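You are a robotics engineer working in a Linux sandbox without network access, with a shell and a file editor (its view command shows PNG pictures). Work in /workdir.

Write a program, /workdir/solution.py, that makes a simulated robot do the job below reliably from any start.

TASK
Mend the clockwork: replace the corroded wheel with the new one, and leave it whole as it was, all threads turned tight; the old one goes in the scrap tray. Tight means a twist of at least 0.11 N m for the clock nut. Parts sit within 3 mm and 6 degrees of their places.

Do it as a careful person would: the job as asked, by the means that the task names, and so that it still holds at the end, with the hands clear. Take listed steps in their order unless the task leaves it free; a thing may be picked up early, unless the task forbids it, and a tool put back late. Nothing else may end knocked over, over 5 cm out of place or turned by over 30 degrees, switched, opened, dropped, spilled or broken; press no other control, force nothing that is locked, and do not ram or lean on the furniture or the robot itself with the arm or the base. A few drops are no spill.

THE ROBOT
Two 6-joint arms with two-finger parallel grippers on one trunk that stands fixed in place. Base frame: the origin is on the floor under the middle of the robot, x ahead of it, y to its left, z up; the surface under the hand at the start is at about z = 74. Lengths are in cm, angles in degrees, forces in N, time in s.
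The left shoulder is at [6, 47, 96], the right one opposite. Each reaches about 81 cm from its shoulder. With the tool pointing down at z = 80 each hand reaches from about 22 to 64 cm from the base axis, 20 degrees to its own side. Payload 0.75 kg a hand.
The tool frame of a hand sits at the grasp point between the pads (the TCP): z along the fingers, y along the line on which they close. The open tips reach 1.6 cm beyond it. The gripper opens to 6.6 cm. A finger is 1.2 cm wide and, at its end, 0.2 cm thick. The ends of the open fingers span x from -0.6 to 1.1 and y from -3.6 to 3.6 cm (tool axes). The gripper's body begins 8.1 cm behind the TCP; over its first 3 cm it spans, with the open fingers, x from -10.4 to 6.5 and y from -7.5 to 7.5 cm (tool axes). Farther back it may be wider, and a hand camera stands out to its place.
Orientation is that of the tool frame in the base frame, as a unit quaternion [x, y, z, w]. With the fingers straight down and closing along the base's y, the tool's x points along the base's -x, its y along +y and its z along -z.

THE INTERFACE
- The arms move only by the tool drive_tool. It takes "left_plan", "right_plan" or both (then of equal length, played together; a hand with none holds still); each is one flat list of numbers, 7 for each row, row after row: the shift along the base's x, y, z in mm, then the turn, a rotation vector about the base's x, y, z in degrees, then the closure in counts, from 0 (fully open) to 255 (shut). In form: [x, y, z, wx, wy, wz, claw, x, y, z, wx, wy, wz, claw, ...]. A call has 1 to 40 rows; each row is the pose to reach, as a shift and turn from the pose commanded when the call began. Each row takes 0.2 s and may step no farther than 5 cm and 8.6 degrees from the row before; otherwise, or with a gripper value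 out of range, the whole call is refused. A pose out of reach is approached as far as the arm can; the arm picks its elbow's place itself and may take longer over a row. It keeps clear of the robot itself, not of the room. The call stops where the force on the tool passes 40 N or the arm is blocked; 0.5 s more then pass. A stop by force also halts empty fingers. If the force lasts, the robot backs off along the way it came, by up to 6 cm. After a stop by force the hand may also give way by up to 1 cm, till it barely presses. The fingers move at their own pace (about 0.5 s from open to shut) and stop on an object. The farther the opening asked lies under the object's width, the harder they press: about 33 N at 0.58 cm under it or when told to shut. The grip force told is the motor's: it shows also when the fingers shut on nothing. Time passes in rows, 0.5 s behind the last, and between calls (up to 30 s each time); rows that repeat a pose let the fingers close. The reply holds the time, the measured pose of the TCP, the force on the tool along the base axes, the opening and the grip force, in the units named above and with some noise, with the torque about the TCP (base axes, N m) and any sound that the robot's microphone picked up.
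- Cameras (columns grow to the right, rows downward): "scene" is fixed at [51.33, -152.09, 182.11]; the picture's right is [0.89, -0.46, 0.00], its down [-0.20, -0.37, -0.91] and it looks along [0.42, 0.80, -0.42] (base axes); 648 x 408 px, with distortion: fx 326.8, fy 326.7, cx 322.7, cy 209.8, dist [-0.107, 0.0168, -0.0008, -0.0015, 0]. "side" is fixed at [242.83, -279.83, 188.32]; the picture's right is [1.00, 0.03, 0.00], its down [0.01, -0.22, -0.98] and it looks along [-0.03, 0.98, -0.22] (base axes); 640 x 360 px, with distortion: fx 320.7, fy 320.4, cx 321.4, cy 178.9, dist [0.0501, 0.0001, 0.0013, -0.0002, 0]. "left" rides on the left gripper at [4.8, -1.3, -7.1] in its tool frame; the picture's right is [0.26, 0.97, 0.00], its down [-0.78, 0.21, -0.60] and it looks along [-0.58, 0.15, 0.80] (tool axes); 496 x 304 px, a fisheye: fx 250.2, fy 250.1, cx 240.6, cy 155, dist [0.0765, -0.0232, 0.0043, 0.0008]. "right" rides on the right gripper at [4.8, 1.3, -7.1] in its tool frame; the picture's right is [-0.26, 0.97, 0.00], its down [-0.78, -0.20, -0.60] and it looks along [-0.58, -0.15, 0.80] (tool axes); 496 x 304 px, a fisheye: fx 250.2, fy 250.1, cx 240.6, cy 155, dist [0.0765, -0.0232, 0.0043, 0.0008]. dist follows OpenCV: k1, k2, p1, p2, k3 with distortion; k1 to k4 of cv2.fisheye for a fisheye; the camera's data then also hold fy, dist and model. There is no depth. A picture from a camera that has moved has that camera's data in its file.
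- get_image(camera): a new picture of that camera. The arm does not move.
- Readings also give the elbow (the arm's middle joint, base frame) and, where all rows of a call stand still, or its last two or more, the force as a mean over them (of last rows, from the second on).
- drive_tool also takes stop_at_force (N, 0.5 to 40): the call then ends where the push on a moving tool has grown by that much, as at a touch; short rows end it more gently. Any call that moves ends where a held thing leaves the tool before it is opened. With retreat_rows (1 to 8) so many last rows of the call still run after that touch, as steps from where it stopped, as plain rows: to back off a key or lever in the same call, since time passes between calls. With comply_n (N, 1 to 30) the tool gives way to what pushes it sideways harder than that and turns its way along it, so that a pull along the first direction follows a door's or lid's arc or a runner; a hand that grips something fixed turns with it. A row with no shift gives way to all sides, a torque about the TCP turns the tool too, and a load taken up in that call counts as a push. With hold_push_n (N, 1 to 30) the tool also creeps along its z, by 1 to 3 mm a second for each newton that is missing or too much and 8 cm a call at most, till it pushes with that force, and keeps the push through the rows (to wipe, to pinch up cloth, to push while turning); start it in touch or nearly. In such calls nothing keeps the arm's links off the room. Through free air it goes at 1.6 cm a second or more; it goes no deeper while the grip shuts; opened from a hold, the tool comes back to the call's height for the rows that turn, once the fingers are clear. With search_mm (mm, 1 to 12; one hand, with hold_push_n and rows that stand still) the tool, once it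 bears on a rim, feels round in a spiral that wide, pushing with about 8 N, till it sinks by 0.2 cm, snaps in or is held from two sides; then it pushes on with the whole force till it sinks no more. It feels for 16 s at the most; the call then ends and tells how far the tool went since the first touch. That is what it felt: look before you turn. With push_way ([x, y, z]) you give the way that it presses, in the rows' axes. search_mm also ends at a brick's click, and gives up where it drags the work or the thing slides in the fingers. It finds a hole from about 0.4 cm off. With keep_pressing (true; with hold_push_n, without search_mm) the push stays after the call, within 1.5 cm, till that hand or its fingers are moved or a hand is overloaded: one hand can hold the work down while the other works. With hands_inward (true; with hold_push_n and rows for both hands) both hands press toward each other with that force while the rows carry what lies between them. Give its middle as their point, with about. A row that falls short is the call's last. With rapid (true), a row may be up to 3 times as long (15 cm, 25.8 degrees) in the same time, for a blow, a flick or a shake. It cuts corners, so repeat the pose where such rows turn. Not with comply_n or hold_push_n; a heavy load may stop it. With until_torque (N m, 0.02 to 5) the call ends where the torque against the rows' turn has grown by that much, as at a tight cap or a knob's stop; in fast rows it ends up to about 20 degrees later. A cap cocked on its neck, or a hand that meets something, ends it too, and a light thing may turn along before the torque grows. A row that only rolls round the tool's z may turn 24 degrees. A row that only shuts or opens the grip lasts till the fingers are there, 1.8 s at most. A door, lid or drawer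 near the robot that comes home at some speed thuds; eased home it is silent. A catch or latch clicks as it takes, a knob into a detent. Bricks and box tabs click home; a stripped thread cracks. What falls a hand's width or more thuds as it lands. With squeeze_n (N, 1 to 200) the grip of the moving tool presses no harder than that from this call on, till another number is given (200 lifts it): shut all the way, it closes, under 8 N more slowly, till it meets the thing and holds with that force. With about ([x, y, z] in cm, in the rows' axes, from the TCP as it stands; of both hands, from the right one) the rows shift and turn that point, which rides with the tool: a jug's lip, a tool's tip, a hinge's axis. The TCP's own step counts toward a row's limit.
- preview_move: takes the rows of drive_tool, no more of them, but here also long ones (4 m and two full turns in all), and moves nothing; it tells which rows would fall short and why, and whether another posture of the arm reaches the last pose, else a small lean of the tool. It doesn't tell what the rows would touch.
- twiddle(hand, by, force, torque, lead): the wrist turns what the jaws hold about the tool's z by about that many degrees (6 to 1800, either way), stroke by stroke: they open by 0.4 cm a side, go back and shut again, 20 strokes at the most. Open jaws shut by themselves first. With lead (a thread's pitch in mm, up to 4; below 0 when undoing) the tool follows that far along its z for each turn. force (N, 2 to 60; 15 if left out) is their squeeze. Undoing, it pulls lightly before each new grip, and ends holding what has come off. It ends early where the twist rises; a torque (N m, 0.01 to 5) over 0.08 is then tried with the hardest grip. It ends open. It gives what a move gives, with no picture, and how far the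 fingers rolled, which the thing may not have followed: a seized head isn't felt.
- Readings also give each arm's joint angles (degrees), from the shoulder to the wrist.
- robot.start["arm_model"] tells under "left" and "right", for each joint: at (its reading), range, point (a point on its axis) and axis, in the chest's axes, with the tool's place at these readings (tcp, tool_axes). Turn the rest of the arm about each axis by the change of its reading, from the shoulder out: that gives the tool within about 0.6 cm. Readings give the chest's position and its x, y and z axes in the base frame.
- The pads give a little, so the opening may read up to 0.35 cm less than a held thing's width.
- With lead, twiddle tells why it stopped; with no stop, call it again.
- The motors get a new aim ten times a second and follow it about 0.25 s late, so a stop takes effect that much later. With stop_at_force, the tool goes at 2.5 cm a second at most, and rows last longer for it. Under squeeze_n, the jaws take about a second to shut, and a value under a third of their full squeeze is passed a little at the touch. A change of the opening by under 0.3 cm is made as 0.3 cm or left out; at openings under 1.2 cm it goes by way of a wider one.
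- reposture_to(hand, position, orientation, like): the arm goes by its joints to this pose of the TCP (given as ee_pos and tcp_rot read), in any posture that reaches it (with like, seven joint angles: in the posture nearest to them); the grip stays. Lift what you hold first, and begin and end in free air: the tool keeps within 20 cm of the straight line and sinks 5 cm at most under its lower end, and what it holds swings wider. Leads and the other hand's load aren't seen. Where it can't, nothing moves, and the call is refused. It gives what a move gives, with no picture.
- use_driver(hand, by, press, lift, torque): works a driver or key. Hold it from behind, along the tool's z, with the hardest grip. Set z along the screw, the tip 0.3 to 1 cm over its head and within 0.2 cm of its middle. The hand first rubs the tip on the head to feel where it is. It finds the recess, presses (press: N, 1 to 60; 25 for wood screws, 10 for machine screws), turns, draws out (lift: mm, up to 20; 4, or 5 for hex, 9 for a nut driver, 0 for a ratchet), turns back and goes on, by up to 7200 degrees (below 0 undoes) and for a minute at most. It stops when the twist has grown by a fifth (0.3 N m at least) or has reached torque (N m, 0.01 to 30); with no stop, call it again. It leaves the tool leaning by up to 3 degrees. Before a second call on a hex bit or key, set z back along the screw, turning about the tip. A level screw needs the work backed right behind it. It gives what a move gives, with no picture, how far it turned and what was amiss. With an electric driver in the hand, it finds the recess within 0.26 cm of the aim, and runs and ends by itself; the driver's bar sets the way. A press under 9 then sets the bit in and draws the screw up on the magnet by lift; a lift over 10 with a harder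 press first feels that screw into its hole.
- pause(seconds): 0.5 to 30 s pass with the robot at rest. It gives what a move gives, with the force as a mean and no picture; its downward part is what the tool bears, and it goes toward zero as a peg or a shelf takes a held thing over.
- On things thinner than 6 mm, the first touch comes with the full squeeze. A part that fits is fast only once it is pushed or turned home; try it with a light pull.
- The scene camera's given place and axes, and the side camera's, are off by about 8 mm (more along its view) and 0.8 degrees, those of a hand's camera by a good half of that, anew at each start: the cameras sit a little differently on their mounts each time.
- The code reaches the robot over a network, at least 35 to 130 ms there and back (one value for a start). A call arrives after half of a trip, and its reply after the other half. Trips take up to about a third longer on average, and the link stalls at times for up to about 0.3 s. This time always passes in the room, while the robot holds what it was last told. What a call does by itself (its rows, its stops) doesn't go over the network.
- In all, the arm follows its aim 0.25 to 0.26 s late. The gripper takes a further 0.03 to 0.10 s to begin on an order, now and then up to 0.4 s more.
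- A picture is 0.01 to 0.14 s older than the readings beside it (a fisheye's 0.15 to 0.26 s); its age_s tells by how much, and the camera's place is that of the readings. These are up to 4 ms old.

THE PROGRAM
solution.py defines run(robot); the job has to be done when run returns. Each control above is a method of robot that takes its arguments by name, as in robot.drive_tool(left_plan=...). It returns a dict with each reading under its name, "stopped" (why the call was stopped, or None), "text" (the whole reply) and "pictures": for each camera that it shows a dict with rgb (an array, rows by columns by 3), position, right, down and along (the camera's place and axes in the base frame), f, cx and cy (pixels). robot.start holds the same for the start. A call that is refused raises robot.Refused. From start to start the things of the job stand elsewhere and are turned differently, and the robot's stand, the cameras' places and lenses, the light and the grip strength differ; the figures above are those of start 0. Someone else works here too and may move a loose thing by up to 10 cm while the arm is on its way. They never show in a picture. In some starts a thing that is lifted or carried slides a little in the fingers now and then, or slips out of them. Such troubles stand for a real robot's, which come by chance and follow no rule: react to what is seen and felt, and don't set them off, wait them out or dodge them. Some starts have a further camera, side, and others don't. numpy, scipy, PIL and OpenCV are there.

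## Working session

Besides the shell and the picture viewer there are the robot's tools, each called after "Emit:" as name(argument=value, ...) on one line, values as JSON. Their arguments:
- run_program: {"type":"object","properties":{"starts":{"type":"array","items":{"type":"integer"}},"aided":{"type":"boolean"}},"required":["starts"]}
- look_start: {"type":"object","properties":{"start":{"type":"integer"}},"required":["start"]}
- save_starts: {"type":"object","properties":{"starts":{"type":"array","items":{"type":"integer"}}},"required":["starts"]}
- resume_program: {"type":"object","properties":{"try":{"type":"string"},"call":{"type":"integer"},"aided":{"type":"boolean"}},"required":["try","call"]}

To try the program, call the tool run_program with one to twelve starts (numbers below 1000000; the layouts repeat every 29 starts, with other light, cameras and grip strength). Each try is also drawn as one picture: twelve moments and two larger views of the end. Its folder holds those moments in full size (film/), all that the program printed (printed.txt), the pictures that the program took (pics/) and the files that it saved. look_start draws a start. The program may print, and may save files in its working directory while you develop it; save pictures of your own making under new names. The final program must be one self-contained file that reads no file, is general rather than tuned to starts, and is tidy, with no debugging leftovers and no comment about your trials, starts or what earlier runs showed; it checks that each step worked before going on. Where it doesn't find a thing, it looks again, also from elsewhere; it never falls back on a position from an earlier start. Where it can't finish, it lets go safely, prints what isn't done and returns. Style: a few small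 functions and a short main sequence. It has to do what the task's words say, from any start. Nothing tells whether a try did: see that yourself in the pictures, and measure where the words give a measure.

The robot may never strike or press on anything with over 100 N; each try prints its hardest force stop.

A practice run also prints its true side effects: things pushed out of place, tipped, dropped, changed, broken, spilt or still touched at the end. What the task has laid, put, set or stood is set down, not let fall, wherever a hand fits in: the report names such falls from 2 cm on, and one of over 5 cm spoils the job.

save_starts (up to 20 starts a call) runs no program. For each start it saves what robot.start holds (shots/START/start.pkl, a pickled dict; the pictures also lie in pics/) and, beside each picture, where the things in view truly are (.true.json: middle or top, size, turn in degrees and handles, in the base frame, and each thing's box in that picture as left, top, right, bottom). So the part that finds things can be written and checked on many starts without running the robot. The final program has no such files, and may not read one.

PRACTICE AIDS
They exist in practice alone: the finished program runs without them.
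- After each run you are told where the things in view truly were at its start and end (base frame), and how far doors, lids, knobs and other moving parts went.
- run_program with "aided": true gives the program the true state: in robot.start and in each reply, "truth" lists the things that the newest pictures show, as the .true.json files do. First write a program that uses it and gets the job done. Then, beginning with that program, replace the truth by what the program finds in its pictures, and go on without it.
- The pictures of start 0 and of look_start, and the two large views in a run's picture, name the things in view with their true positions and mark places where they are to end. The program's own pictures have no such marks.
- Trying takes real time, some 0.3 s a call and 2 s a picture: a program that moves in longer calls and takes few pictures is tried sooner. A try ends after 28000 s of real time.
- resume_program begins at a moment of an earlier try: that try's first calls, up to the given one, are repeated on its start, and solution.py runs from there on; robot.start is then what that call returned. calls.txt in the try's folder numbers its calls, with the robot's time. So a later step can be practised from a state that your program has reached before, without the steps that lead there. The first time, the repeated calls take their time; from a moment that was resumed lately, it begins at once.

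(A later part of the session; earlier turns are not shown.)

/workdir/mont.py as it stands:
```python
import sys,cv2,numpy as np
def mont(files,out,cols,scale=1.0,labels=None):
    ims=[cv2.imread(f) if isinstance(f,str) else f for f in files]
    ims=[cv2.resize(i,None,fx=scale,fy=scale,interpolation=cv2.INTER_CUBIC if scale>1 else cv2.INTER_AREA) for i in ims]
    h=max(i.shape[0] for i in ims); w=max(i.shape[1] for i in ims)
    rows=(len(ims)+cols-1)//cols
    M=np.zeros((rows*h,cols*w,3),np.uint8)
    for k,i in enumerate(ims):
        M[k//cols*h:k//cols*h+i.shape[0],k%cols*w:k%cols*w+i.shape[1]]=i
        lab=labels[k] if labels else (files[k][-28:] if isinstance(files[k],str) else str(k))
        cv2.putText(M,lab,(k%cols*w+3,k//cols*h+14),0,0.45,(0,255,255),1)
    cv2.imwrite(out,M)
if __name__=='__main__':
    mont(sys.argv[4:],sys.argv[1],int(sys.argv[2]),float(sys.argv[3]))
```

View /workdir/v/m1.png

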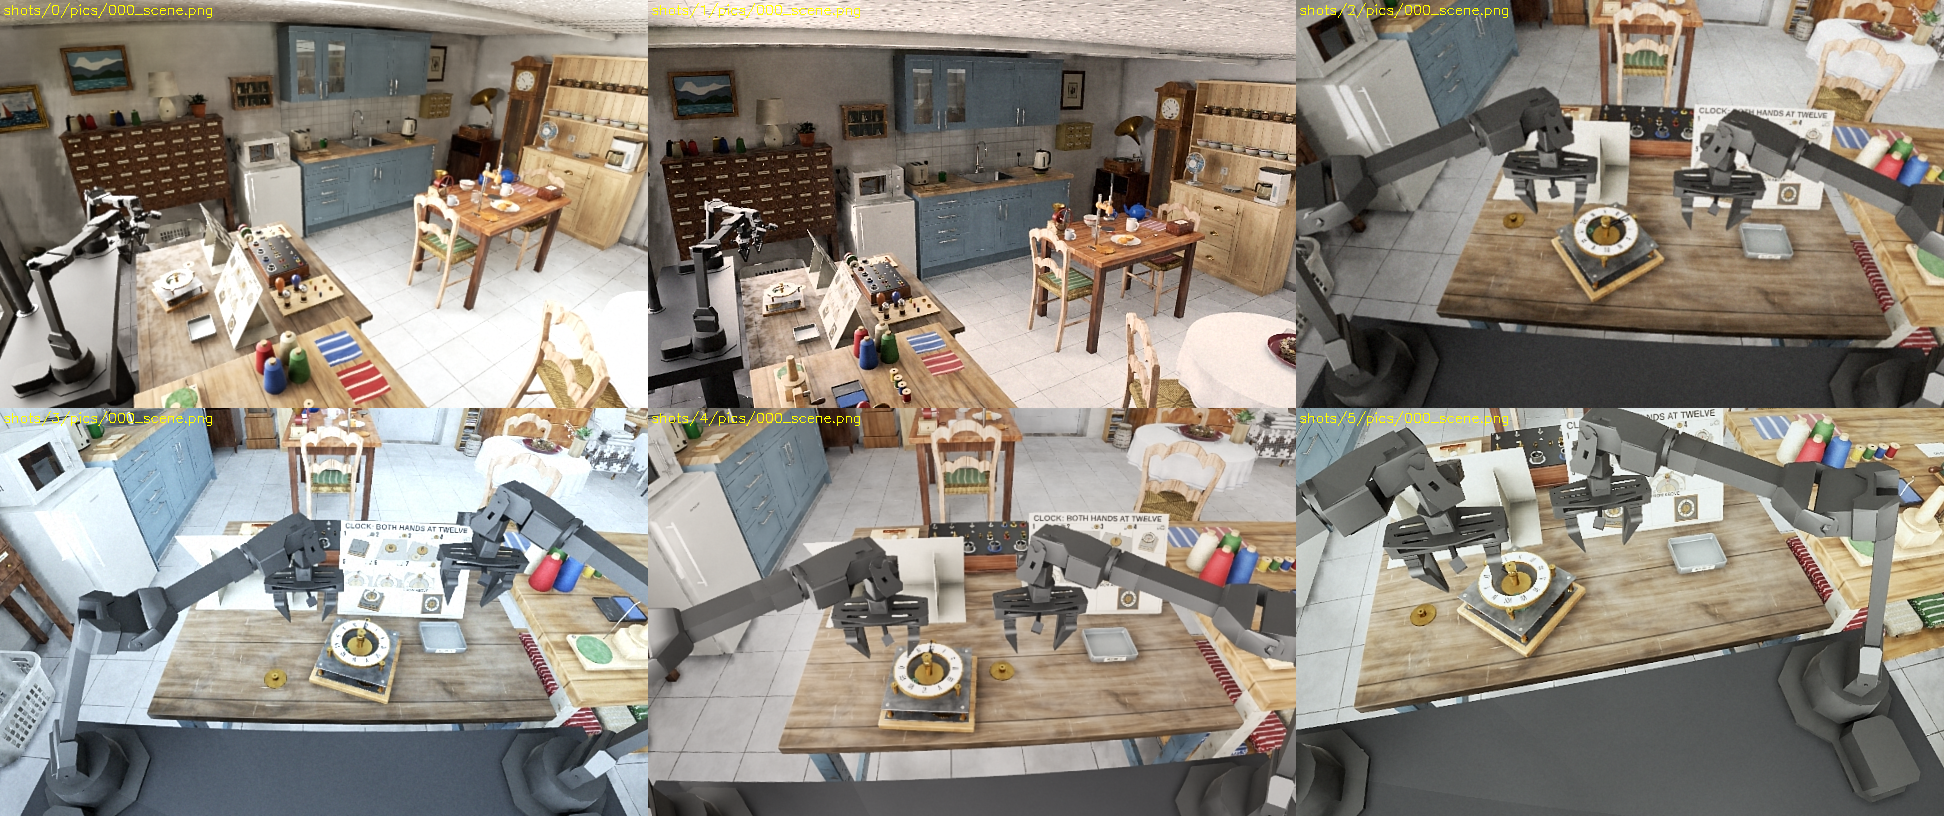

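View /workdir/v/m2.png

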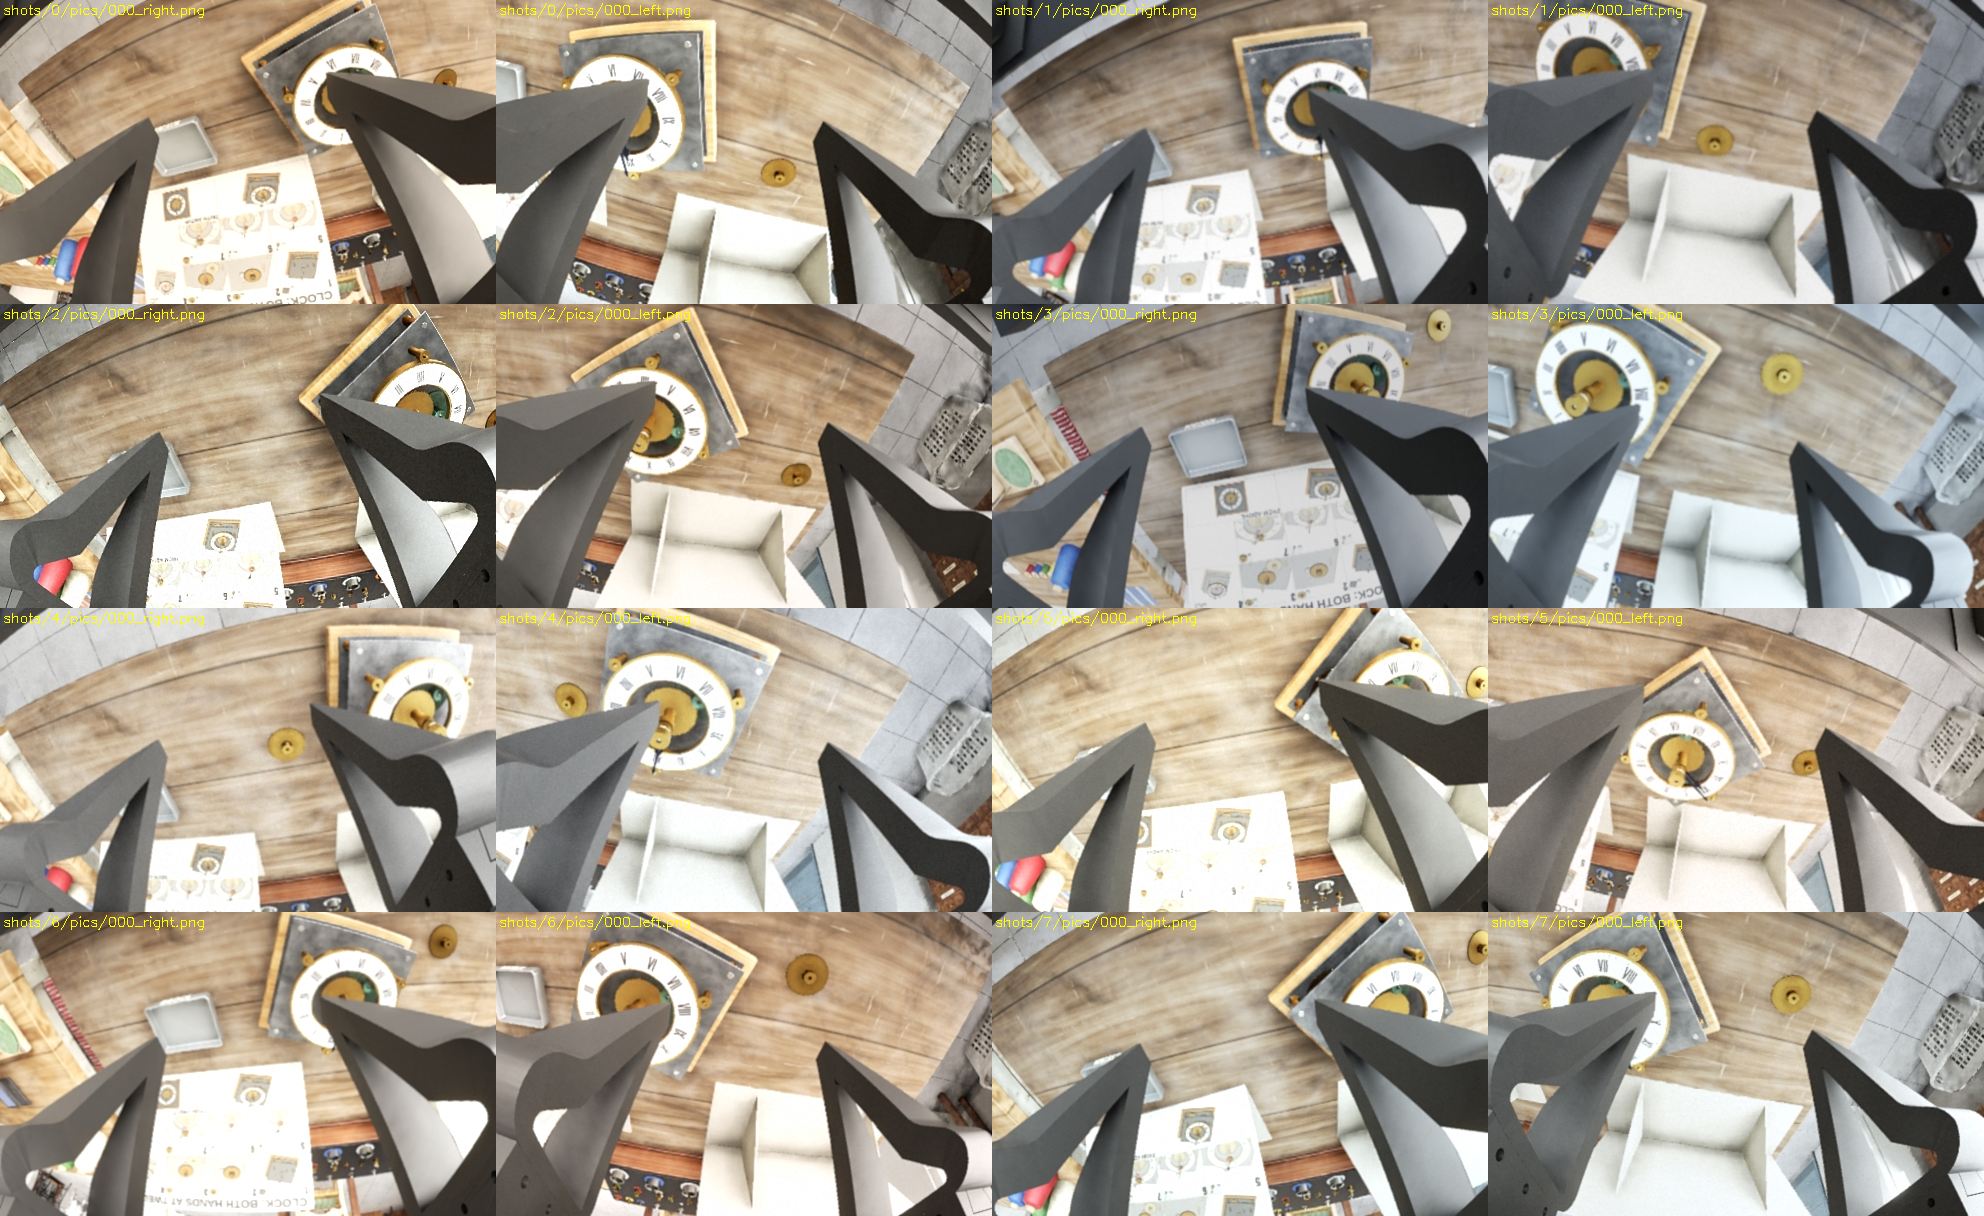

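Emit:
save_starts(starts=[20,21,22,23,24,25,26,27,28])

```text
shots/20: start.pkl, pics/000_scene.true.json, pics/000_right.true.json, pics/000_left.true.json, pics/000_side.true.json
shots/21: start.pkl, pics/000_scene.true.json, pics/000_right.true.json, pics/000_left.true.json, pics/000_side.true.json
shots/22: start.pkl, pics/000_scene.true.json, pics/000_right.true.json, pics/000_left.true.json, pics/000_side.true.json
shots/23: start.pkl, pics/000_scene.true.json, pics/000_right.true.json, pics/000_left.true.json, pics/000_side.true.json
shots/24: start.pkl, pics/000_scene.true.json, pics/000_right.true.json, pics/000_left.true.json, pics/000_side.true.json
shots/25: start.pkl, pics/000_scene.true.json, pics/000_right.true.json, pics/000_left.true.json
shots/26: start.pkl, pics/000_scene.true.json, pics/000_right.true.json, pics/000_left.true.json, pics/000_side.true.json
shots/27: start.pkl, pics/000_scene.true.json, pics/000_right.true.json, pics/000_left.true.json
shots/28: start.pkl, pics/000_scene.true.json, pics/000_right.true.json, pics/000_left.true.json, pics/000_side.true.json
```

```bash
cd /workdir; cat > summ.py <<'E'
import json,glob,pickle,sys
for s in range(29):
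    fs=glob.glob(f'shots/{s}/pics/*.true.json')
    if not fs: continue
    th={}
    for f in fs:
        for t in json.load(open(f))['things']:
            if 'centre' in t: th.setdefault(t['name'],t)
    d=pickle.load(open(f'shots/{s}/start.pkl','rb'))
    g=lambda n:(th[n]['centre'][:2],th[n]['yaw']) if n in th else None
    print(s,'clock',g('clock movement'),'new',g('new wheel'),'tray',g('scrap tray'),'leaf',g('leaflet'),'cam',d['pictures']['scene']['position'], [k for k in th if k not in ('clock movement','new wheel','scrap tray','leaflet','clock nut','corroded wheel','dial ring','hour hand','hour wheel','minute hand')])
E
python3 summ.py; python3 mont.py v/m1.png 4 0.75 $(for s in 6 7 8 9 10 11 12 13 14 15 16 17 18 19 20 21 22 23 24 25 26 27 28; do echo shots/$s/pics/000_scene.png; done)
```

```text
0 clock ([46.3, -5.0], -74.0) new ([53.9, 20.1], 165.0) tray ([52.0, -36.0], -90.0) leaf None cam [  51.33 -152.09  182.11] []
1 clock ([41.0, -3.7], -95.0) new ([52.5, 14.0], 88.0) tray None leaf ([69.1, 19.5], 90.0) cam [  26.9  -242.47  195.96] []
2 clock ([45.8, 8.0], -143.0) new ([55.8, 36.3], -13.0) tray ([52.0, -36.0], -90.0) leaf None cam [-11.82   0.42 150.2 ] []
3 clock ([43.0, -9.1], -108.0) new ([37.1, 14.3], -37.0) tray ([52.0, -36.0], -90.0) leaf None cam [-11.93   0.19 150.01] []
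4 clock ([44.1, 7.9], -95.0) new ([50.2, -10.3], 84.0) tray None leaf None cam [-11.58  -0.32 150.61] []
5 clock ([45.3, 9.9], -44.0) new ([46.8, 34.1], -75.0) tray ([52.0, -36.0], -90.0) leaf None cam [-13.14  -1.44 148.57] []
6 clock ([42.8, -8.0], -109.0) new ([37.0, 13.7], 179.0) tray ([47.0, -36.0], -90.0) leaf None cam [-11.9   -2.15 150.49] []
7 clock ([46.9, 8.3], -56.0) new ([42.0, 32.9], -167.0) tray ([52.0, -36.0], -90.0) leaf ([74.1, 24.5], 90.0) cam [  30.65 -182.48  181.14] []
8 clock ([44.3, -8.8], -47.0) new ([52.7, 19.6], 127.0) tray None leaf None cam [-12.63  -0.25 149.02] []
9 clock ([46.7, -8.8], -146.0) new ([42.6, 15.5], -60.0) tray ([52.0, -36.0], -90.0) leaf None cam [-12.94  -2.29 148.98] []
10 clock ([41.8, -4.5], -121.0) new ([42.1, 30.4], 42.0) tray ([47.0, -46.0], -90.0) leaf None cam [  44.59 -150.01  200.29] []
11 clock ([41.2, -10.9], -55.0) new ([43.0, 11.4], -27.0) tray ([47.0, -51.0], -90.0) leaf ([65.6, -54.0], -90.0) cam [-14.78  -3.66 147.83] []
12 clock ([47.6, 6.0], -98.0) new ([55.8, 41.3], 128.0) tray ([57.0, -31.0], -90.0) leaf None cam [  62.58 -149.33  203.59] []
13 clock ([47.4, -9.7], -112.0) new ([56.4, 26.0], -9.0) tray None leaf None cam [-11.8    0.27 150.23] []
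14 clock ([41.1, -1.9], -89.0) new ([50.9, 19.9], -102.0) tray ([43.7, -24.1], -33.0) leaf None cam [-13.81   1.34 147.89] []
15 clock ([38.9, 0.6], -96.0) new ([56.7, 13.2], 162.0) tray None leaf None cam [  64.83 -231.12  182.16] []
16 clock ([43.6, -2.8], -71.0) new ([52.4, 20.5], 108.0) tray ([52.0, -36.0], -90.0) leaf None cam [-12.53  -1.17 149.25] []
17 clock ([46.5, 9.6], -116.0) new ([35.8, 32.6], 149.0) tray ([52.0, -36.0], -90.0) leaf None cam [-11.71  -0.4  150.38] []
18 clock ([42.7, -14.1], -65.0) new ([39.9, 6.8], 134.0) tray ([47.0, -41.0], -90.0) leaf ([69.1, 19.5], 90.0) cam [-13.23  -3.56 149.28] []
19 clock ([40.5, -9.2], -86.0) new ([40.4, 31.4], 178.0) tray None leaf ([69.1, 14.5], 90.0) cam [  53.15 -169.19  185.35] []
20 clock ([44.7, -12.4], -36.0) new ([44.1, 19.8], 92.0) tray ([52.0, -46.0], -90.0) leaf None cam [-13.06   0.18 148.52] []
21 clock ([40.4, 3.3], -62.0) new ([43.2, 30.7], 128.0) tray None leaf ([69.1, 19.5], 90.0) cam [-12.4   -0.97 149.12] []
22 clock ([48.0, 6.4], -76.0) new ([46.8, 33.2], 125.0) tray ([59.6, -16.9], 174.0) leaf None cam [-11.41   1.1  151.05] []
23 clock ([48.2, 9.3], -85.0) new ([54.4, 33.5], -20.0) tray ([52.0, -36.0], -90.0) leaf None cam [-11.78  -0.33 150.25] []
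24 clock ([39.0, 0.0], -89.0) new ([38.6, 21.3], 87.0) tray ([42.0, -36.0], -90.0) leaf ([64.4, -30.5], -92.0) cam [  22.35 -184.46  204.72] []
25 clock ([39.0, -6.3], -82.0) new ([40.3, 12.5], -164.0) tray ([47.0, -46.0], -90.0) leaf ([69.1, 14.5], 90.0) cam [-13.7   -3.91 148.96] []
26 clock ([47.0, -5.9], -106.0) new ([53.4, 34.7], -32.0) tray ([57.0, -31.0], -90.0) leaf None cam [-12.66   1.67 149.19] []
27 clock ([40.6, -10.4], -110.0) new ([34.0, 12.7], -108.0) tray None leaf None cam [-13.58  -1.82 148.21] []
28 clock ([42.4, 6.5], -110.0) new ([53.5, 33.5], -44.0) tray None leaf ([74.1, 24.5], 90.0) cam [   3.24 -155.1   181.95] []
```

View /workdir/v/m1.png

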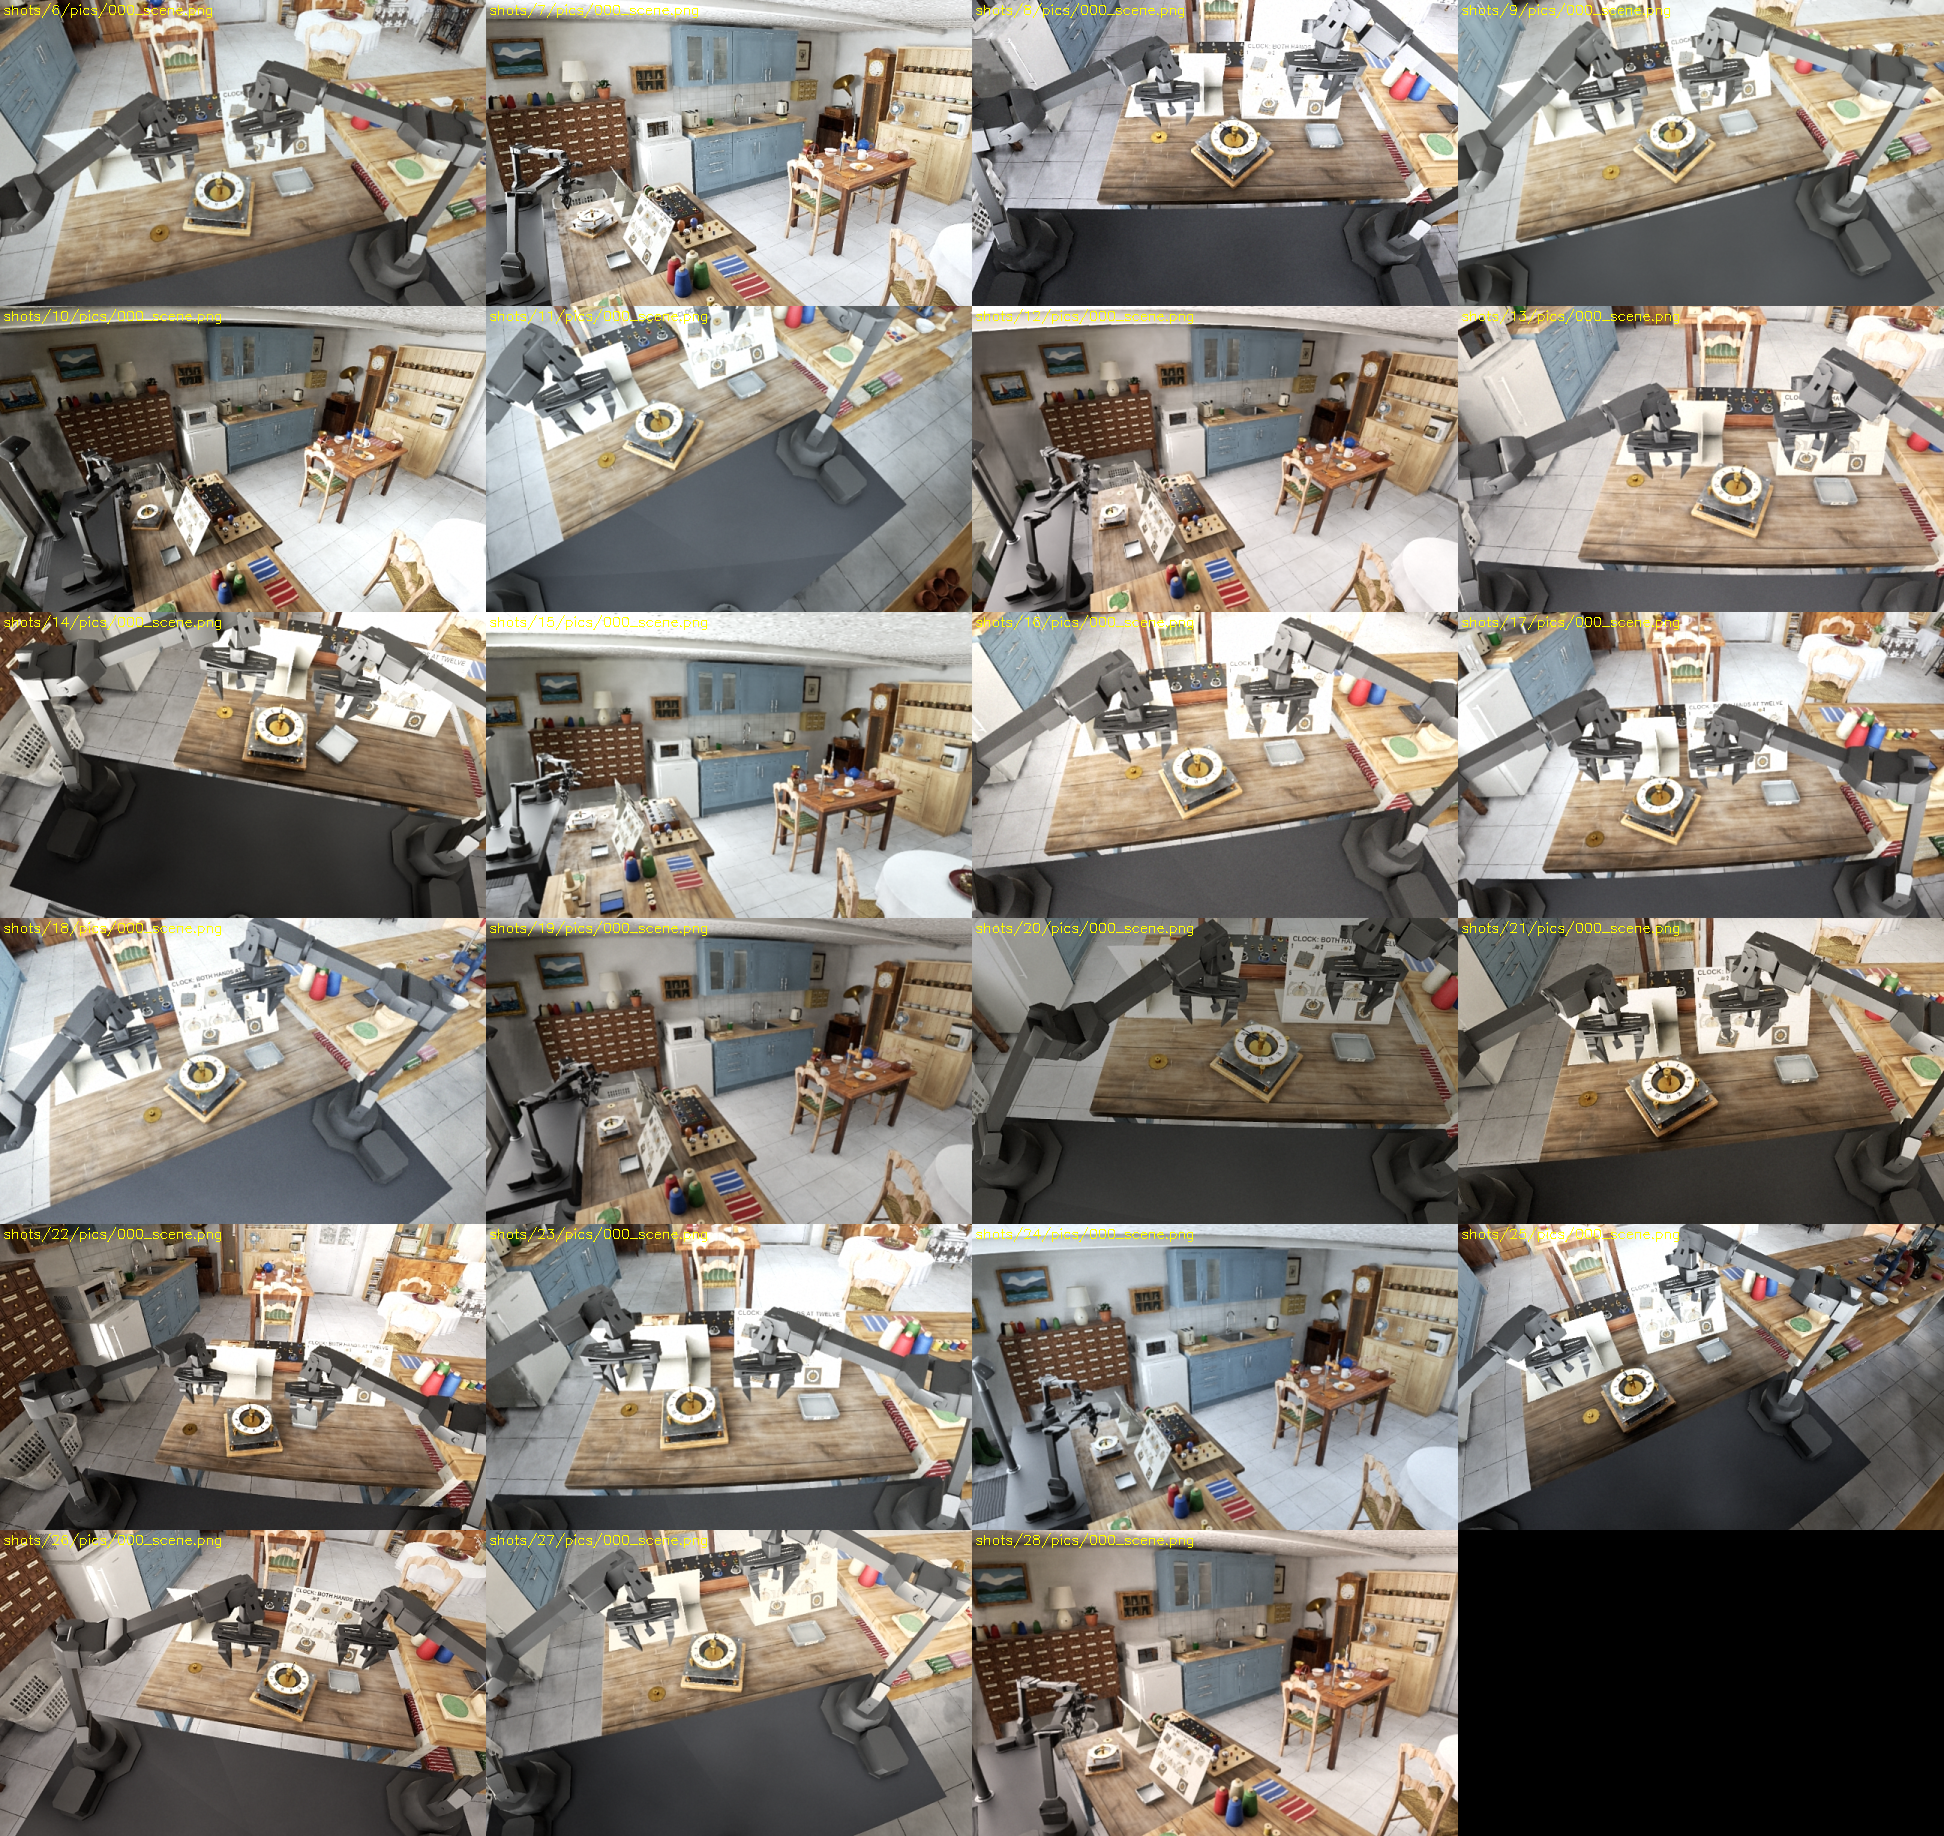

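```bash
cd /workdir; cat > lib0.py <<'E'
import numpy as np, pickle, os, time
from scipy.spatial.transform import Rotation as Rot
DOWN = Rot.from_quat([0,1,0,0])
def Rz(a): return Rot.from_euler('z',a,degrees=True)
class Bot:
    def __init__(s, robot):
        s.r=robot; s.last=robot.start; s.claw={'left':0,'right':0}; s.n=0; s.log=[]
    def pos(s,h): return np.array(s.last[h+'_ee_pos'],float)
    def rot(s,h): return Rot.from_quat(s.last[h+'_tcp_rot'])
    def keep(s,rep,tag=''):
        if 'left_ee_pos' in rep: s.last=rep
        return rep
    def rel(s,h,d,w=(0,0,0),claw=None,step=3.0,rstep=7.0,hold=0,**kw):
        d=np.array(d,float); w=np.array(w,float)
        if claw is not None: s.claw[h]=claw
        n=max(1,int(np.ceil(max(np.linalg.norm(d)/step,np.linalg.norm(w)/rstep))))
        rows=[list(d*10*k/n)+list(w*k/n)+[s.claw[h]] for k in range(1,n+1)]
        rows+= [rows[-1]]*hold
        return s.keep(s.r.drive_tool(**{h+'_plan':[float(x) for r in rows for x in r]},**kw))
    def goto(s,h,p,R,it=1,**kw):
        for i in range(it):
            rep=s.rel(h,np.array(p)-s.pos(h),(R*s.rot(h).inv()).as_rotvec(degrees=True),**kw)
        return rep
    def snap(s,cam,tag=''):
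        rep=s.r.get_image(camera=cam)
        d=dict(pic=rep['pictures'][cam],cam=cam,tag=tag,read={k:v for k,v in s.last.items() if k not in('pictures','text')},truth=rep.get('truth'))
        pickle.dump(d,open(f'snap_{s.n:03d}.pkl','wb')); s.n+=1
        return rep
def truth(rep):
    return {t['name']:t for t in rep['truth'] if 'centre' in t}
def cam_look(h,campos,target,up):
    """tool pose such that the camera at campos looks at target"""
    sg=1 if h=='right' else -1
    c=np.array([4.8,1.3*sg,-7.1]); al=np.array([-.58,-.15*sg,.80]); al/=np.linalg.norm(al)
    dn=np.array([-.78,-.2*sg,-.6])
    a=np.array(target,float)-campos; a/=np.linalg.norm(a)
    R,_=Rot.align_vectors([a,up],[al,dn],weights=[np.inf,1])
    return np.array(campos)-R.apply(c),R
E
cat > solution.py <<'E'
import sys; sys.path.insert(0,'/workdir')
from lib0 import *
def run(robot):
    print(os.getcwd(), os.listdir('.'))
    b=Bot(robot)
    T=truth(robot.start); print(robot.start['truth'])
    c=np.array(T['clock movement']['centre'])
    rep=b.rel('left',[-5,25,3]); print(rep['text']); print(rep.keys(), list(rep['pictures']))
    # leaflet
    for y,z in [(-30,100),(-42,100),(-30,92),(-42,92)]:
        cam=np.array([42,y,z+3.0]); 
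        p,R=cam_look('right',cam,[66,y,z-12],[0,0,1])
        rep=b.goto('right',p,R,it=2); print(p,b.pos('right'),rep['stopped'])
        print(b.snap('right')['text'])
    b.goto('right',[c[0],c[1],100],DOWN,it=2); b.snap('right')
    for yaw in (0,60,120,-60):
        R=Rz(yaw)*DOWN
        b.goto('right',[c[0],c[1],96],R,it=2); b.snap('right')
        rep=b.goto('right',[c[0],c[1],91.5],R,it=2); b.snap('right'); print(rep['text'])
        b.goto('right',[c[0],c[1],96],R,it=1)
E
```

```text
(no output)
```

Emit:
run_program(starts=[3], aided=true)

```text
start 3: the program ran to its end; ended at 43 s after 44 calls; force stops 0; side effects: none; picture: runs/003_start3/film.png
truly, at the start (base frame, cm): clock movement middle [43.0, -9.1, 80.8], turned -108.0 degrees; hour wheel middle [43.0, -9.1, 83.3], turned -108.0 degrees; new wheel middle [37.1, 14.3, 74.9], turned -37.0 degrees; dial ring middle [43.6, -9.3, 83.2], turned -108.0 degrees; minute hand middle [46.1, -10.1, 85.8], turned -108.0 degrees; hour hand middle [45.2, -9.8, 84.7], turned -108.0 degrees; clock nut middle [43.0, -9.1, 87.1], turned -108.0 degrees; corroded wheel middle [41.1, -5.4, 81.7], turned -108.0 degrees; scrap tray top [52.0, -36.0, 74.4], turned -90.0 degrees; scrap tray middle [52.0, -36.0, 75.2], turned -90.0 degrees
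truly, at the end (base frame, cm): clock movement middle [43.0, -9.1, 80.8], turned -108.0 degrees; hour wheel middle [43.0, -9.1, 83.3], turned -108.0 degrees; new wheel middle [37.1, 14.3, 74.9], turned -37.0 degrees; dial ring middle [43.6, -9.3, 83.2], turned -108.0 degrees; minute hand middle [46.1, -10.1, 85.8], turned -108.0 degrees; hour hand middle [45.2, -9.8, 84.7], turned -108.0 degrees; clock nut middle [43.0, -9.1, 87.1], turned -108.0 degrees; corroded wheel middle [41.1, -5.4, 81.7], turned -108.0 degrees; scrap tray top [52.0, -36.0, 74.4], turned -90.0 degrees; leaflet middle [71.3, -25.0, 87.3], turned -92.0 degrees; scrap tray middle [52.0, -36.0, 75.2], turned -90.0 degrees
n: [0.0, -0.0, 96.01]
chest axes: [[1.0, 0.0, 0.0], [0.0, 1.0, 0.0], [0.0, 0.0, 1.0]]
head pan, tilt: [1.2, 46.1]
clock: 26.0
left_ee_pos: [30.04, 29.39, 106.24]
left_tcp_rot: [0.003, 1.0, 0.005, -0.006]
left_ft_force: [1.8, -2.3, 1.2]
left_wrist_torque: [-0.01, -0.05, 0.08]
left_gripper_width: 6.59
left_grip_force: 0.0
left_joint angles: [36.2, -11.0, 0.0, 101.7, 0.0, 90.2, 35.9]
left_elbow: [6.1, 46.89, 126.62]
right_ee_pos: [42.9, -9.26, 91.39]
right_tcp_rot: [-0.502, 0.865, -0.002, -0.002]
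right_ft_force: [-1.2, -1.2, -1.6]
right_wrist_torque: [0.03, -0.05, 0.07]
right_gripper_width: 6.59
right_grip_force: 0.0
right_joint angles: [45.7, 38.2, 0.0, 60.5, -0.2, 81.6, -14.6]
right_elbow: [22.21, -30.39, 115.93]
right joints allow a turn about the tool's z of: [190.0, -160.0]
chest position: [0.0, -0.0, 96.01]
chest axes: [[1.0, 0.0, 0.0], [0.0, 1.0, 0.0], [0.0, 0.0, 1.0]]
head pan, tilt: [1.2, 46.1]
clock: 32.1
left_ee_pos: [30.03, 29.39, 106.24]
left_tcp_rot: [0.003, 1.0, 0.005, -0.006]
left_ft_force: [2.6, -2.4, 0.7]
left_wrist_torque: [-0.04, -0.08, 0.04]
left_gripper_width: 6.59
left_grip_force: 0.0
left_joint angles: [36.2, -11.0, 0.0, 101.7, 0.0, 90.2, 35.9]
left_elbow: [6.1, 46.89, 126.62]
right_ee_pos: [42.96, -9.23, 91.83]
right_tcp_rot: [0.866, -0.499, 0.0, -0.004]
right_ft_force: [-1.4, -1.6, -0.5]
right_wrist_torque: [0.01, -0.07, 0.07]
right_gripper_width: 6.59
right_grip_force: 0.1
right_joint angles: [45.6, 37.5, 0.0, 60.9, 0.2, 81.1, -74.6]
right_elbow: [22.09, -30.59, 116.2]
right joints allow a turn about the tool's z of: [250.0, -100.0]
chest position: [0.0, -0.0, 96.01]
chest axes: [[1.0, 0.0, 0.0], [0.0, 1.0, 0.0], [0.0, 0.0, 1.0]]
head pan, tilt: [1.2, 46.1]
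clock: 41.5
left_ee_pos: [30.03, 29.4, 106.24]
left_tcp_rot: [0.003, 1.0, 0.005, -0.006]
left_ft_force: [2.5, -2.4, 1.4]
left_wrist_torque: [-0.01, -0.04, 0.05]
left_gripper_width: 6.59
left_grip_force: 0.1
left_joint angles: [36.2, -11.0, 0.0, 101.7, 0.0, 90.2, 35.9]
left_elbow: [6.1, 46.89, 126.62]
right_ee_pos: [43.05, -9.2, 91.5]
right_tcp_rot: [0.504, 0.864, 0.001, 0.001]
right_ft_force: [4.6, 3.7, -0.4]
right_wrist_torque: [-0.04, 0.03, 0.03]
right_gripper_width: 6.59
right_grip_force: 0.0
right_joint angles: [45.6, 38.1, 0.0, 60.5, 0.0, 81.2, 106.0]
right_elbow: [22.22, -30.39, 115.9]
right joints allow a turn about the tool's z of: [60.0, -280.0]
chest position: [0.0, -0.0, 96.01]
chest axes: [[1.0, 0.0, 0.0], [0.0, 1.0, 0.0], [0.0, 0.0, 1.0]]
head pan, tilt: [1.2, 46.1]
```

```bash
cd /workdir; ls . runs runs/003_start3 runs/003_start3/pics; head -c 5000 runs/003_start3/printed.txt; cat runs/003_start3/calls.txt | head -20
```

```text
.:
__pycache__
lib0.py
mont.py
pics
runs
shots
solution.py
start0
summ.py
v

runs:
003_start3

runs/003_start3:
calls.txt
film
film.png
pics
printed.txt
snap_000.pkl
snap_001.pkl
snap_002.pkl
snap_003.pkl
snap_004.pkl
snap_005.pkl
snap_006.pkl
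snap_007.pkl
snap_008.pkl
snap_009.pkl
snap_010.pkl
snap_011.pkl
snap_012.pkl
solution.py

runs/003_start3/pics:
000_left.json
000_left.png
000_right.json
000_right.png
000_scene.json
000_scene.png
000_side.json
000_side.png
005_right.json
005_right.png
008_right.json
008_right.png
011_right.json
011_right.png
015_right.json
015_right.png
019_right.json
019_right.png
022_right.json
022_right.png
025_right.json
025_right.png
030_right.json
030_right.png
034_right.json
034_right.png
038_right.json
038_right.png
042_right.json
042_right.png
047_right.json
047_right.png
050_right.json
050_right.png
/workdir/runs/003_start3 ['.link', 'solution.py', 'printed.txt', 'pics']
[{'name': 'clock movement', 'centre': [43.0, -9.1, 80.8], 'size': [22.0, 22.0, 13.6], 'yaw': -108.0, 'tilt': 0, 'foot_top_z': [74.0, 87.6]}, {'name': 'hour wheel', 'centre': [43.0, -9.1, 83.3], 'size': [6.4, 6.5, 3.6], 'yaw': -108.0, 'tilt': 0, 'foot_top_z': [81.5, 85.1]}, {'name': 'new wheel', 'centre': [37.1, 14.3, 74.9], 'size': [5.9, 6.1, 1.7], 'yaw': -37.0, 'tilt': 0, 'foot_top_z': [74.0, 75.7]}, {'name': 'dial ring', 'centre': [43.6, -9.3, 83.2], 'size': [16.0, 17.6, 0.9], 'yaw': -108.0, 'tilt': 0, 'foot_top_z': [82.8, 83.7]}, {'name': 'minute hand', 'centre': [46.1, -10.1, 85.8], 'size': [1.8, 8.4, 1.0], 'yaw': -108.0, 'tilt': 0, 'foot_top_z': [85.3, 86.3]}, {'name': 'hour hand', 'centre': [45.2, -9.8, 84.7], 'size': [2.1, 6.8, 1.0], 'yaw': -108.0, 'tilt': 0, 'foot_top_z': [84.2, 85.2]}, {'name': 'clock nut', 'centre': [43.0, -9.1, 87.1], 'size': [2.1, 2.2, 1.5], 'yaw': -108.0, 'tilt': 0, 'foot_top_z': [86.3, 87.8]}, {'name': 'corroded wheel', 'centre': [41.1, -5.4, 81.7], 'size': [5.9, 6.1, 1.7], 'yaw': -108.0, 'tilt': 0, 'foot_top_z': [80.8, 82.5]}, {'name': 'scrap tray', 'top': [52.0, -36.0, 74.4],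 'size': [12.4, 10.4], 'yaw': -90.0}, {'name': 'scrap tray', 'centre': [52.0, -36.0, 75.2], 'size': [13.0, 11.0, 2.4], 'yaw': -90.0, 'tilt': 0, 'foot_top_z': [74.0, 76.4]}]
clock: 2.4
left_ee_pos: [30.1, 29.34, 106.24]
left_tcp_rot: [0.002, 1.0, 0.005, -0.006]
left_ft_force: [2.3, -2.7, 1.5]
left_wrist_torque: [-0.01, -0.03, 0.04]
left_gripper_width: 6.59
left_grip_force: 0.0
left_joint angles: [36.2, -10.8, 0.0, 101.5, 0.0, 90.2, 36.0]
left_elbow: [6.21, 46.91, 126.6]
right_ee_pos: [32.42, -26.56, 110.12]
right_tcp_rot: [-0.001, 1.0, -0.007, -0.007]
right_ft_force: [0.1, 0.6, -0.6]
right_wrist_torque: [0.03, 0.05, 0.03]
right_gripper_width: 6.59
right_grip_force: 0.0
right_joint angles: [37.8, -3.6, 0.0, 86.4, -0.1, 98.4, 37.6]
right_elbow: [9.2, -44.49, 126.31]
left joints allow a turn about the tool's z of: [210.0, -140.0]
chest position: [0.0, -0.0, 96.01]
chest axes: [[1.0, 0.0, 0.0], [0.0, 1.0, 0.0], [0.0, 0.0, 1.0]]
head pan, tilt: [1.2, 46.1]
dict_keys(['stopped', 'text', 'clock', 'left_ee_pos', 'left_tcp_rot', 'left_ft_force', 'left_wrist_torque', 'left_gripper_width', 'left_grip_force', 'left_joint angles', 'left_elbow', 'right_ee_pos', 'right_tcp_rot', 'right_ft_force', 'right_wrist_torque', 'right_gripper_width', 'right_grip_force', 'right_joint angles', 'right_elbow', "left joints allow a turn about the tool's z of", 'chest position', 'chest axes', 'head pan, tilt', 'truth', 'pictures']) []
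[ 49.20076501 -30.05629532  98.1744623 ] [ 49.28 -29.95  98.14] None
taken
[ 49.20076501 -42.05629532  98.1744623 ] [ 49.2  -42.09  98.16] None
taken
[ 49.20076501 -30.05629532  90.1744623 ] [ 49.26 -30.08  90.19] None
taken
[ 49.20076501 -42.05629532  90.1744623 ] [ 49.08 -41.85  90.17] None
taken
clock: 19.9
left_ee_pos: [30.04, 29.39, 106.24]
left_tcp_rot: [0.003, 1.0, 0.005, -0.006]
left_ft_force: [2.0, -2.8, 2.8]
left_wrist_torque: [-0.02, -0.04, 0.05]
left_gripper_width: 6.59
left_grip_force: 0.1
left_joint angles: [36.2, -11.0, 0.0, 101.7, 0.0, 90.2, 35.9]
left_elbow: [6.1, 46.89, 126.62]
right_ee_pos: [43.09, -9.17, 91.93]
right_tcp_rot: [0.001, 1.0, 0.004, 0.004]
right_ft_force: [1.9, 2.5, 0.6]
right_wrist_torque: [-0.04, 0.01, -0.01]
right_gripper_width: 6.59
right_grip_force: 0.1
right_joint angles: [45.5, 37.7, 0.0, 60.4, 0.1, 81.3, 45.6]
right_elbow: [22.1, -30.6, 116.11]
right joints allow a turn about the tool's z of: [130.0, -220.0]
chest position: [0.0, -0.0, 96.01]
chest axes: [[1.0, 0.0, 0.0], [0.0, 1.0, 0.0], [0.0, 0.0, 1.0]]
head pan, tilt: [1.2, 46.1]
clock: 26.0
left_ee_pos: [30.04, 29.39, 106.24]
left_tcp_rot: [0.003, 1.0, 0.005, -0.006]
left_ft_force: [1.8, -2.3, 1.2]
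left_wrist_torque: [-0.01, -0.05, 0.08]
left_gripper_width: 6.59
left_grip_force: 0.0
left_joint angles: [36.2, -11.0, 0.0, 101.7, 0.0, 90.2, 35.9]
left_elbow: [6.1, 46.89, 126.62]
right_ee_pos: [42.9, -9.26, 91.39]
right_tcp_rot: [-0.502, 0.865, -0.002, -0.002]
right_ft_force: [-1.2, -1.2, -1.6]
right_wrist_torque: [0.03, -0.05, 0.07]
right_gripper_width: 6.59
right_grip_force: 0.0
right_joint angles: [45.7, 38.2, 0.0, 60.5, -0.2, 81.6, -14.6]
right_elbow: [22.21, -30.39, 115.93]
right joints allow a turn about the tool's z of: [190.0, -160.0]
chest position: [0.0, -0.0, 96.01]
chest axes: [[1.0, 0.0, 0.0], [0.0, 1.0, 0.0], [0.0, 0.0, 1.0]]
head pan, tilt: [1.2, 46.1]
clock: 32.1
left_ee_pos: [30.03, 29.39, 106.24]
left_tcp_rot: [0.003, 1.0, 0.005, -0.006]
left_ft_force: [2.6, -2.4, 0.7]
left_wrist_torque: [-0.04, -0.08, 0.04]
left_gripper_width: 6.59
left_grip_force: 0.0
left_joint angles: [36.2, -11.0, 0.0, 101.7, 0.0, 90.2, 35.9]
left_elbow: [6.1, 46.89, 126.62]
right_ee_pos: [42.96, -9.23, 91.83]
right_tcp_rot: [0.866, -0.499, 0.0, -0.004]
right_ft_force: [-1.4, -1.6, -0.5]
right_wrist_torque: [0.01, -0.07, 0.07]
right_gripper_width: 6.59
r1 2.4 s drive_tool
2 4.4 s drive_tool
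3 5.1 s drive_tool
4 5.2 s get_image
5 6.8 s drive_tool
6 7.6 s drive_tool
7 7.7 s get_image
8 9.3 s drive_tool
9 10.1 s drive_tool
10 10.2 s get_image
11 11.6 s drive_tool
12 12.4 s drive_tool
13 12.4 s get_image
14 15.4 s drive_tool
15 16.2 s drive_tool
16 16.3 s get_image
17 17.3 s drive_tool
18 18.1 s drive_tool
19 18.1 s get_image
20 19.1 s drive_tool
```

View /workdir/runs/003_start3/film.png

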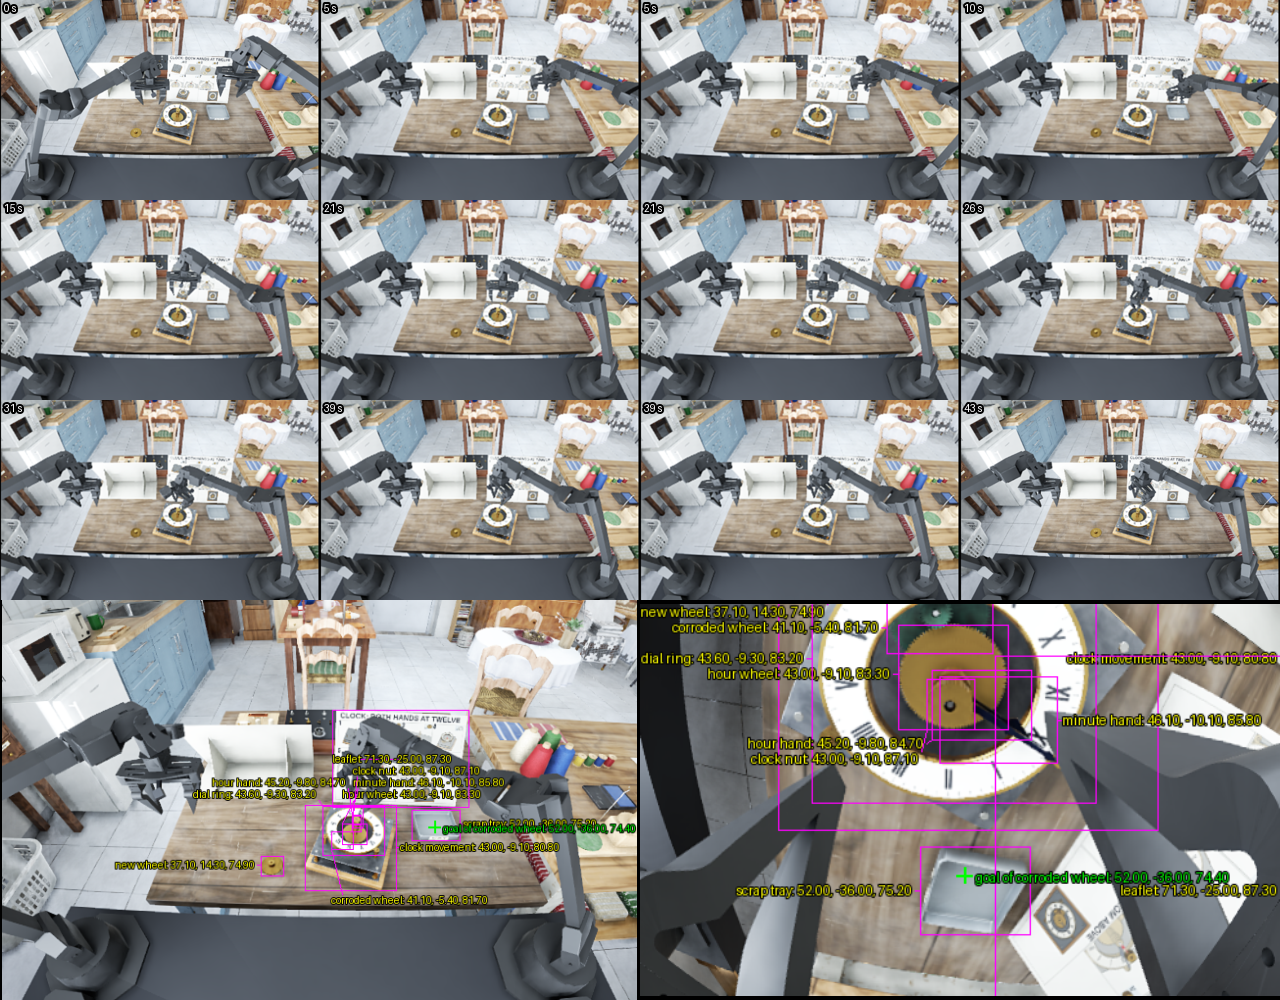

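```bash
cd /workdir; P=runs/003_start3/pics; python3 - <<'E'
import cv2
from mont import mont
P='runs/003_start3/pics/'
mont([cv2.imread(P+f'{n:03d}_right.png')[::-1,::-1].copy() for n in (5,8,11,15)],'v/m1.png',2,2.0)
mont([P+f'{n:03d}_right.png' for n in (19,25,34,42,47,50)],'v/m2.png',2,2.0)
E
```

```text
(no output)
```

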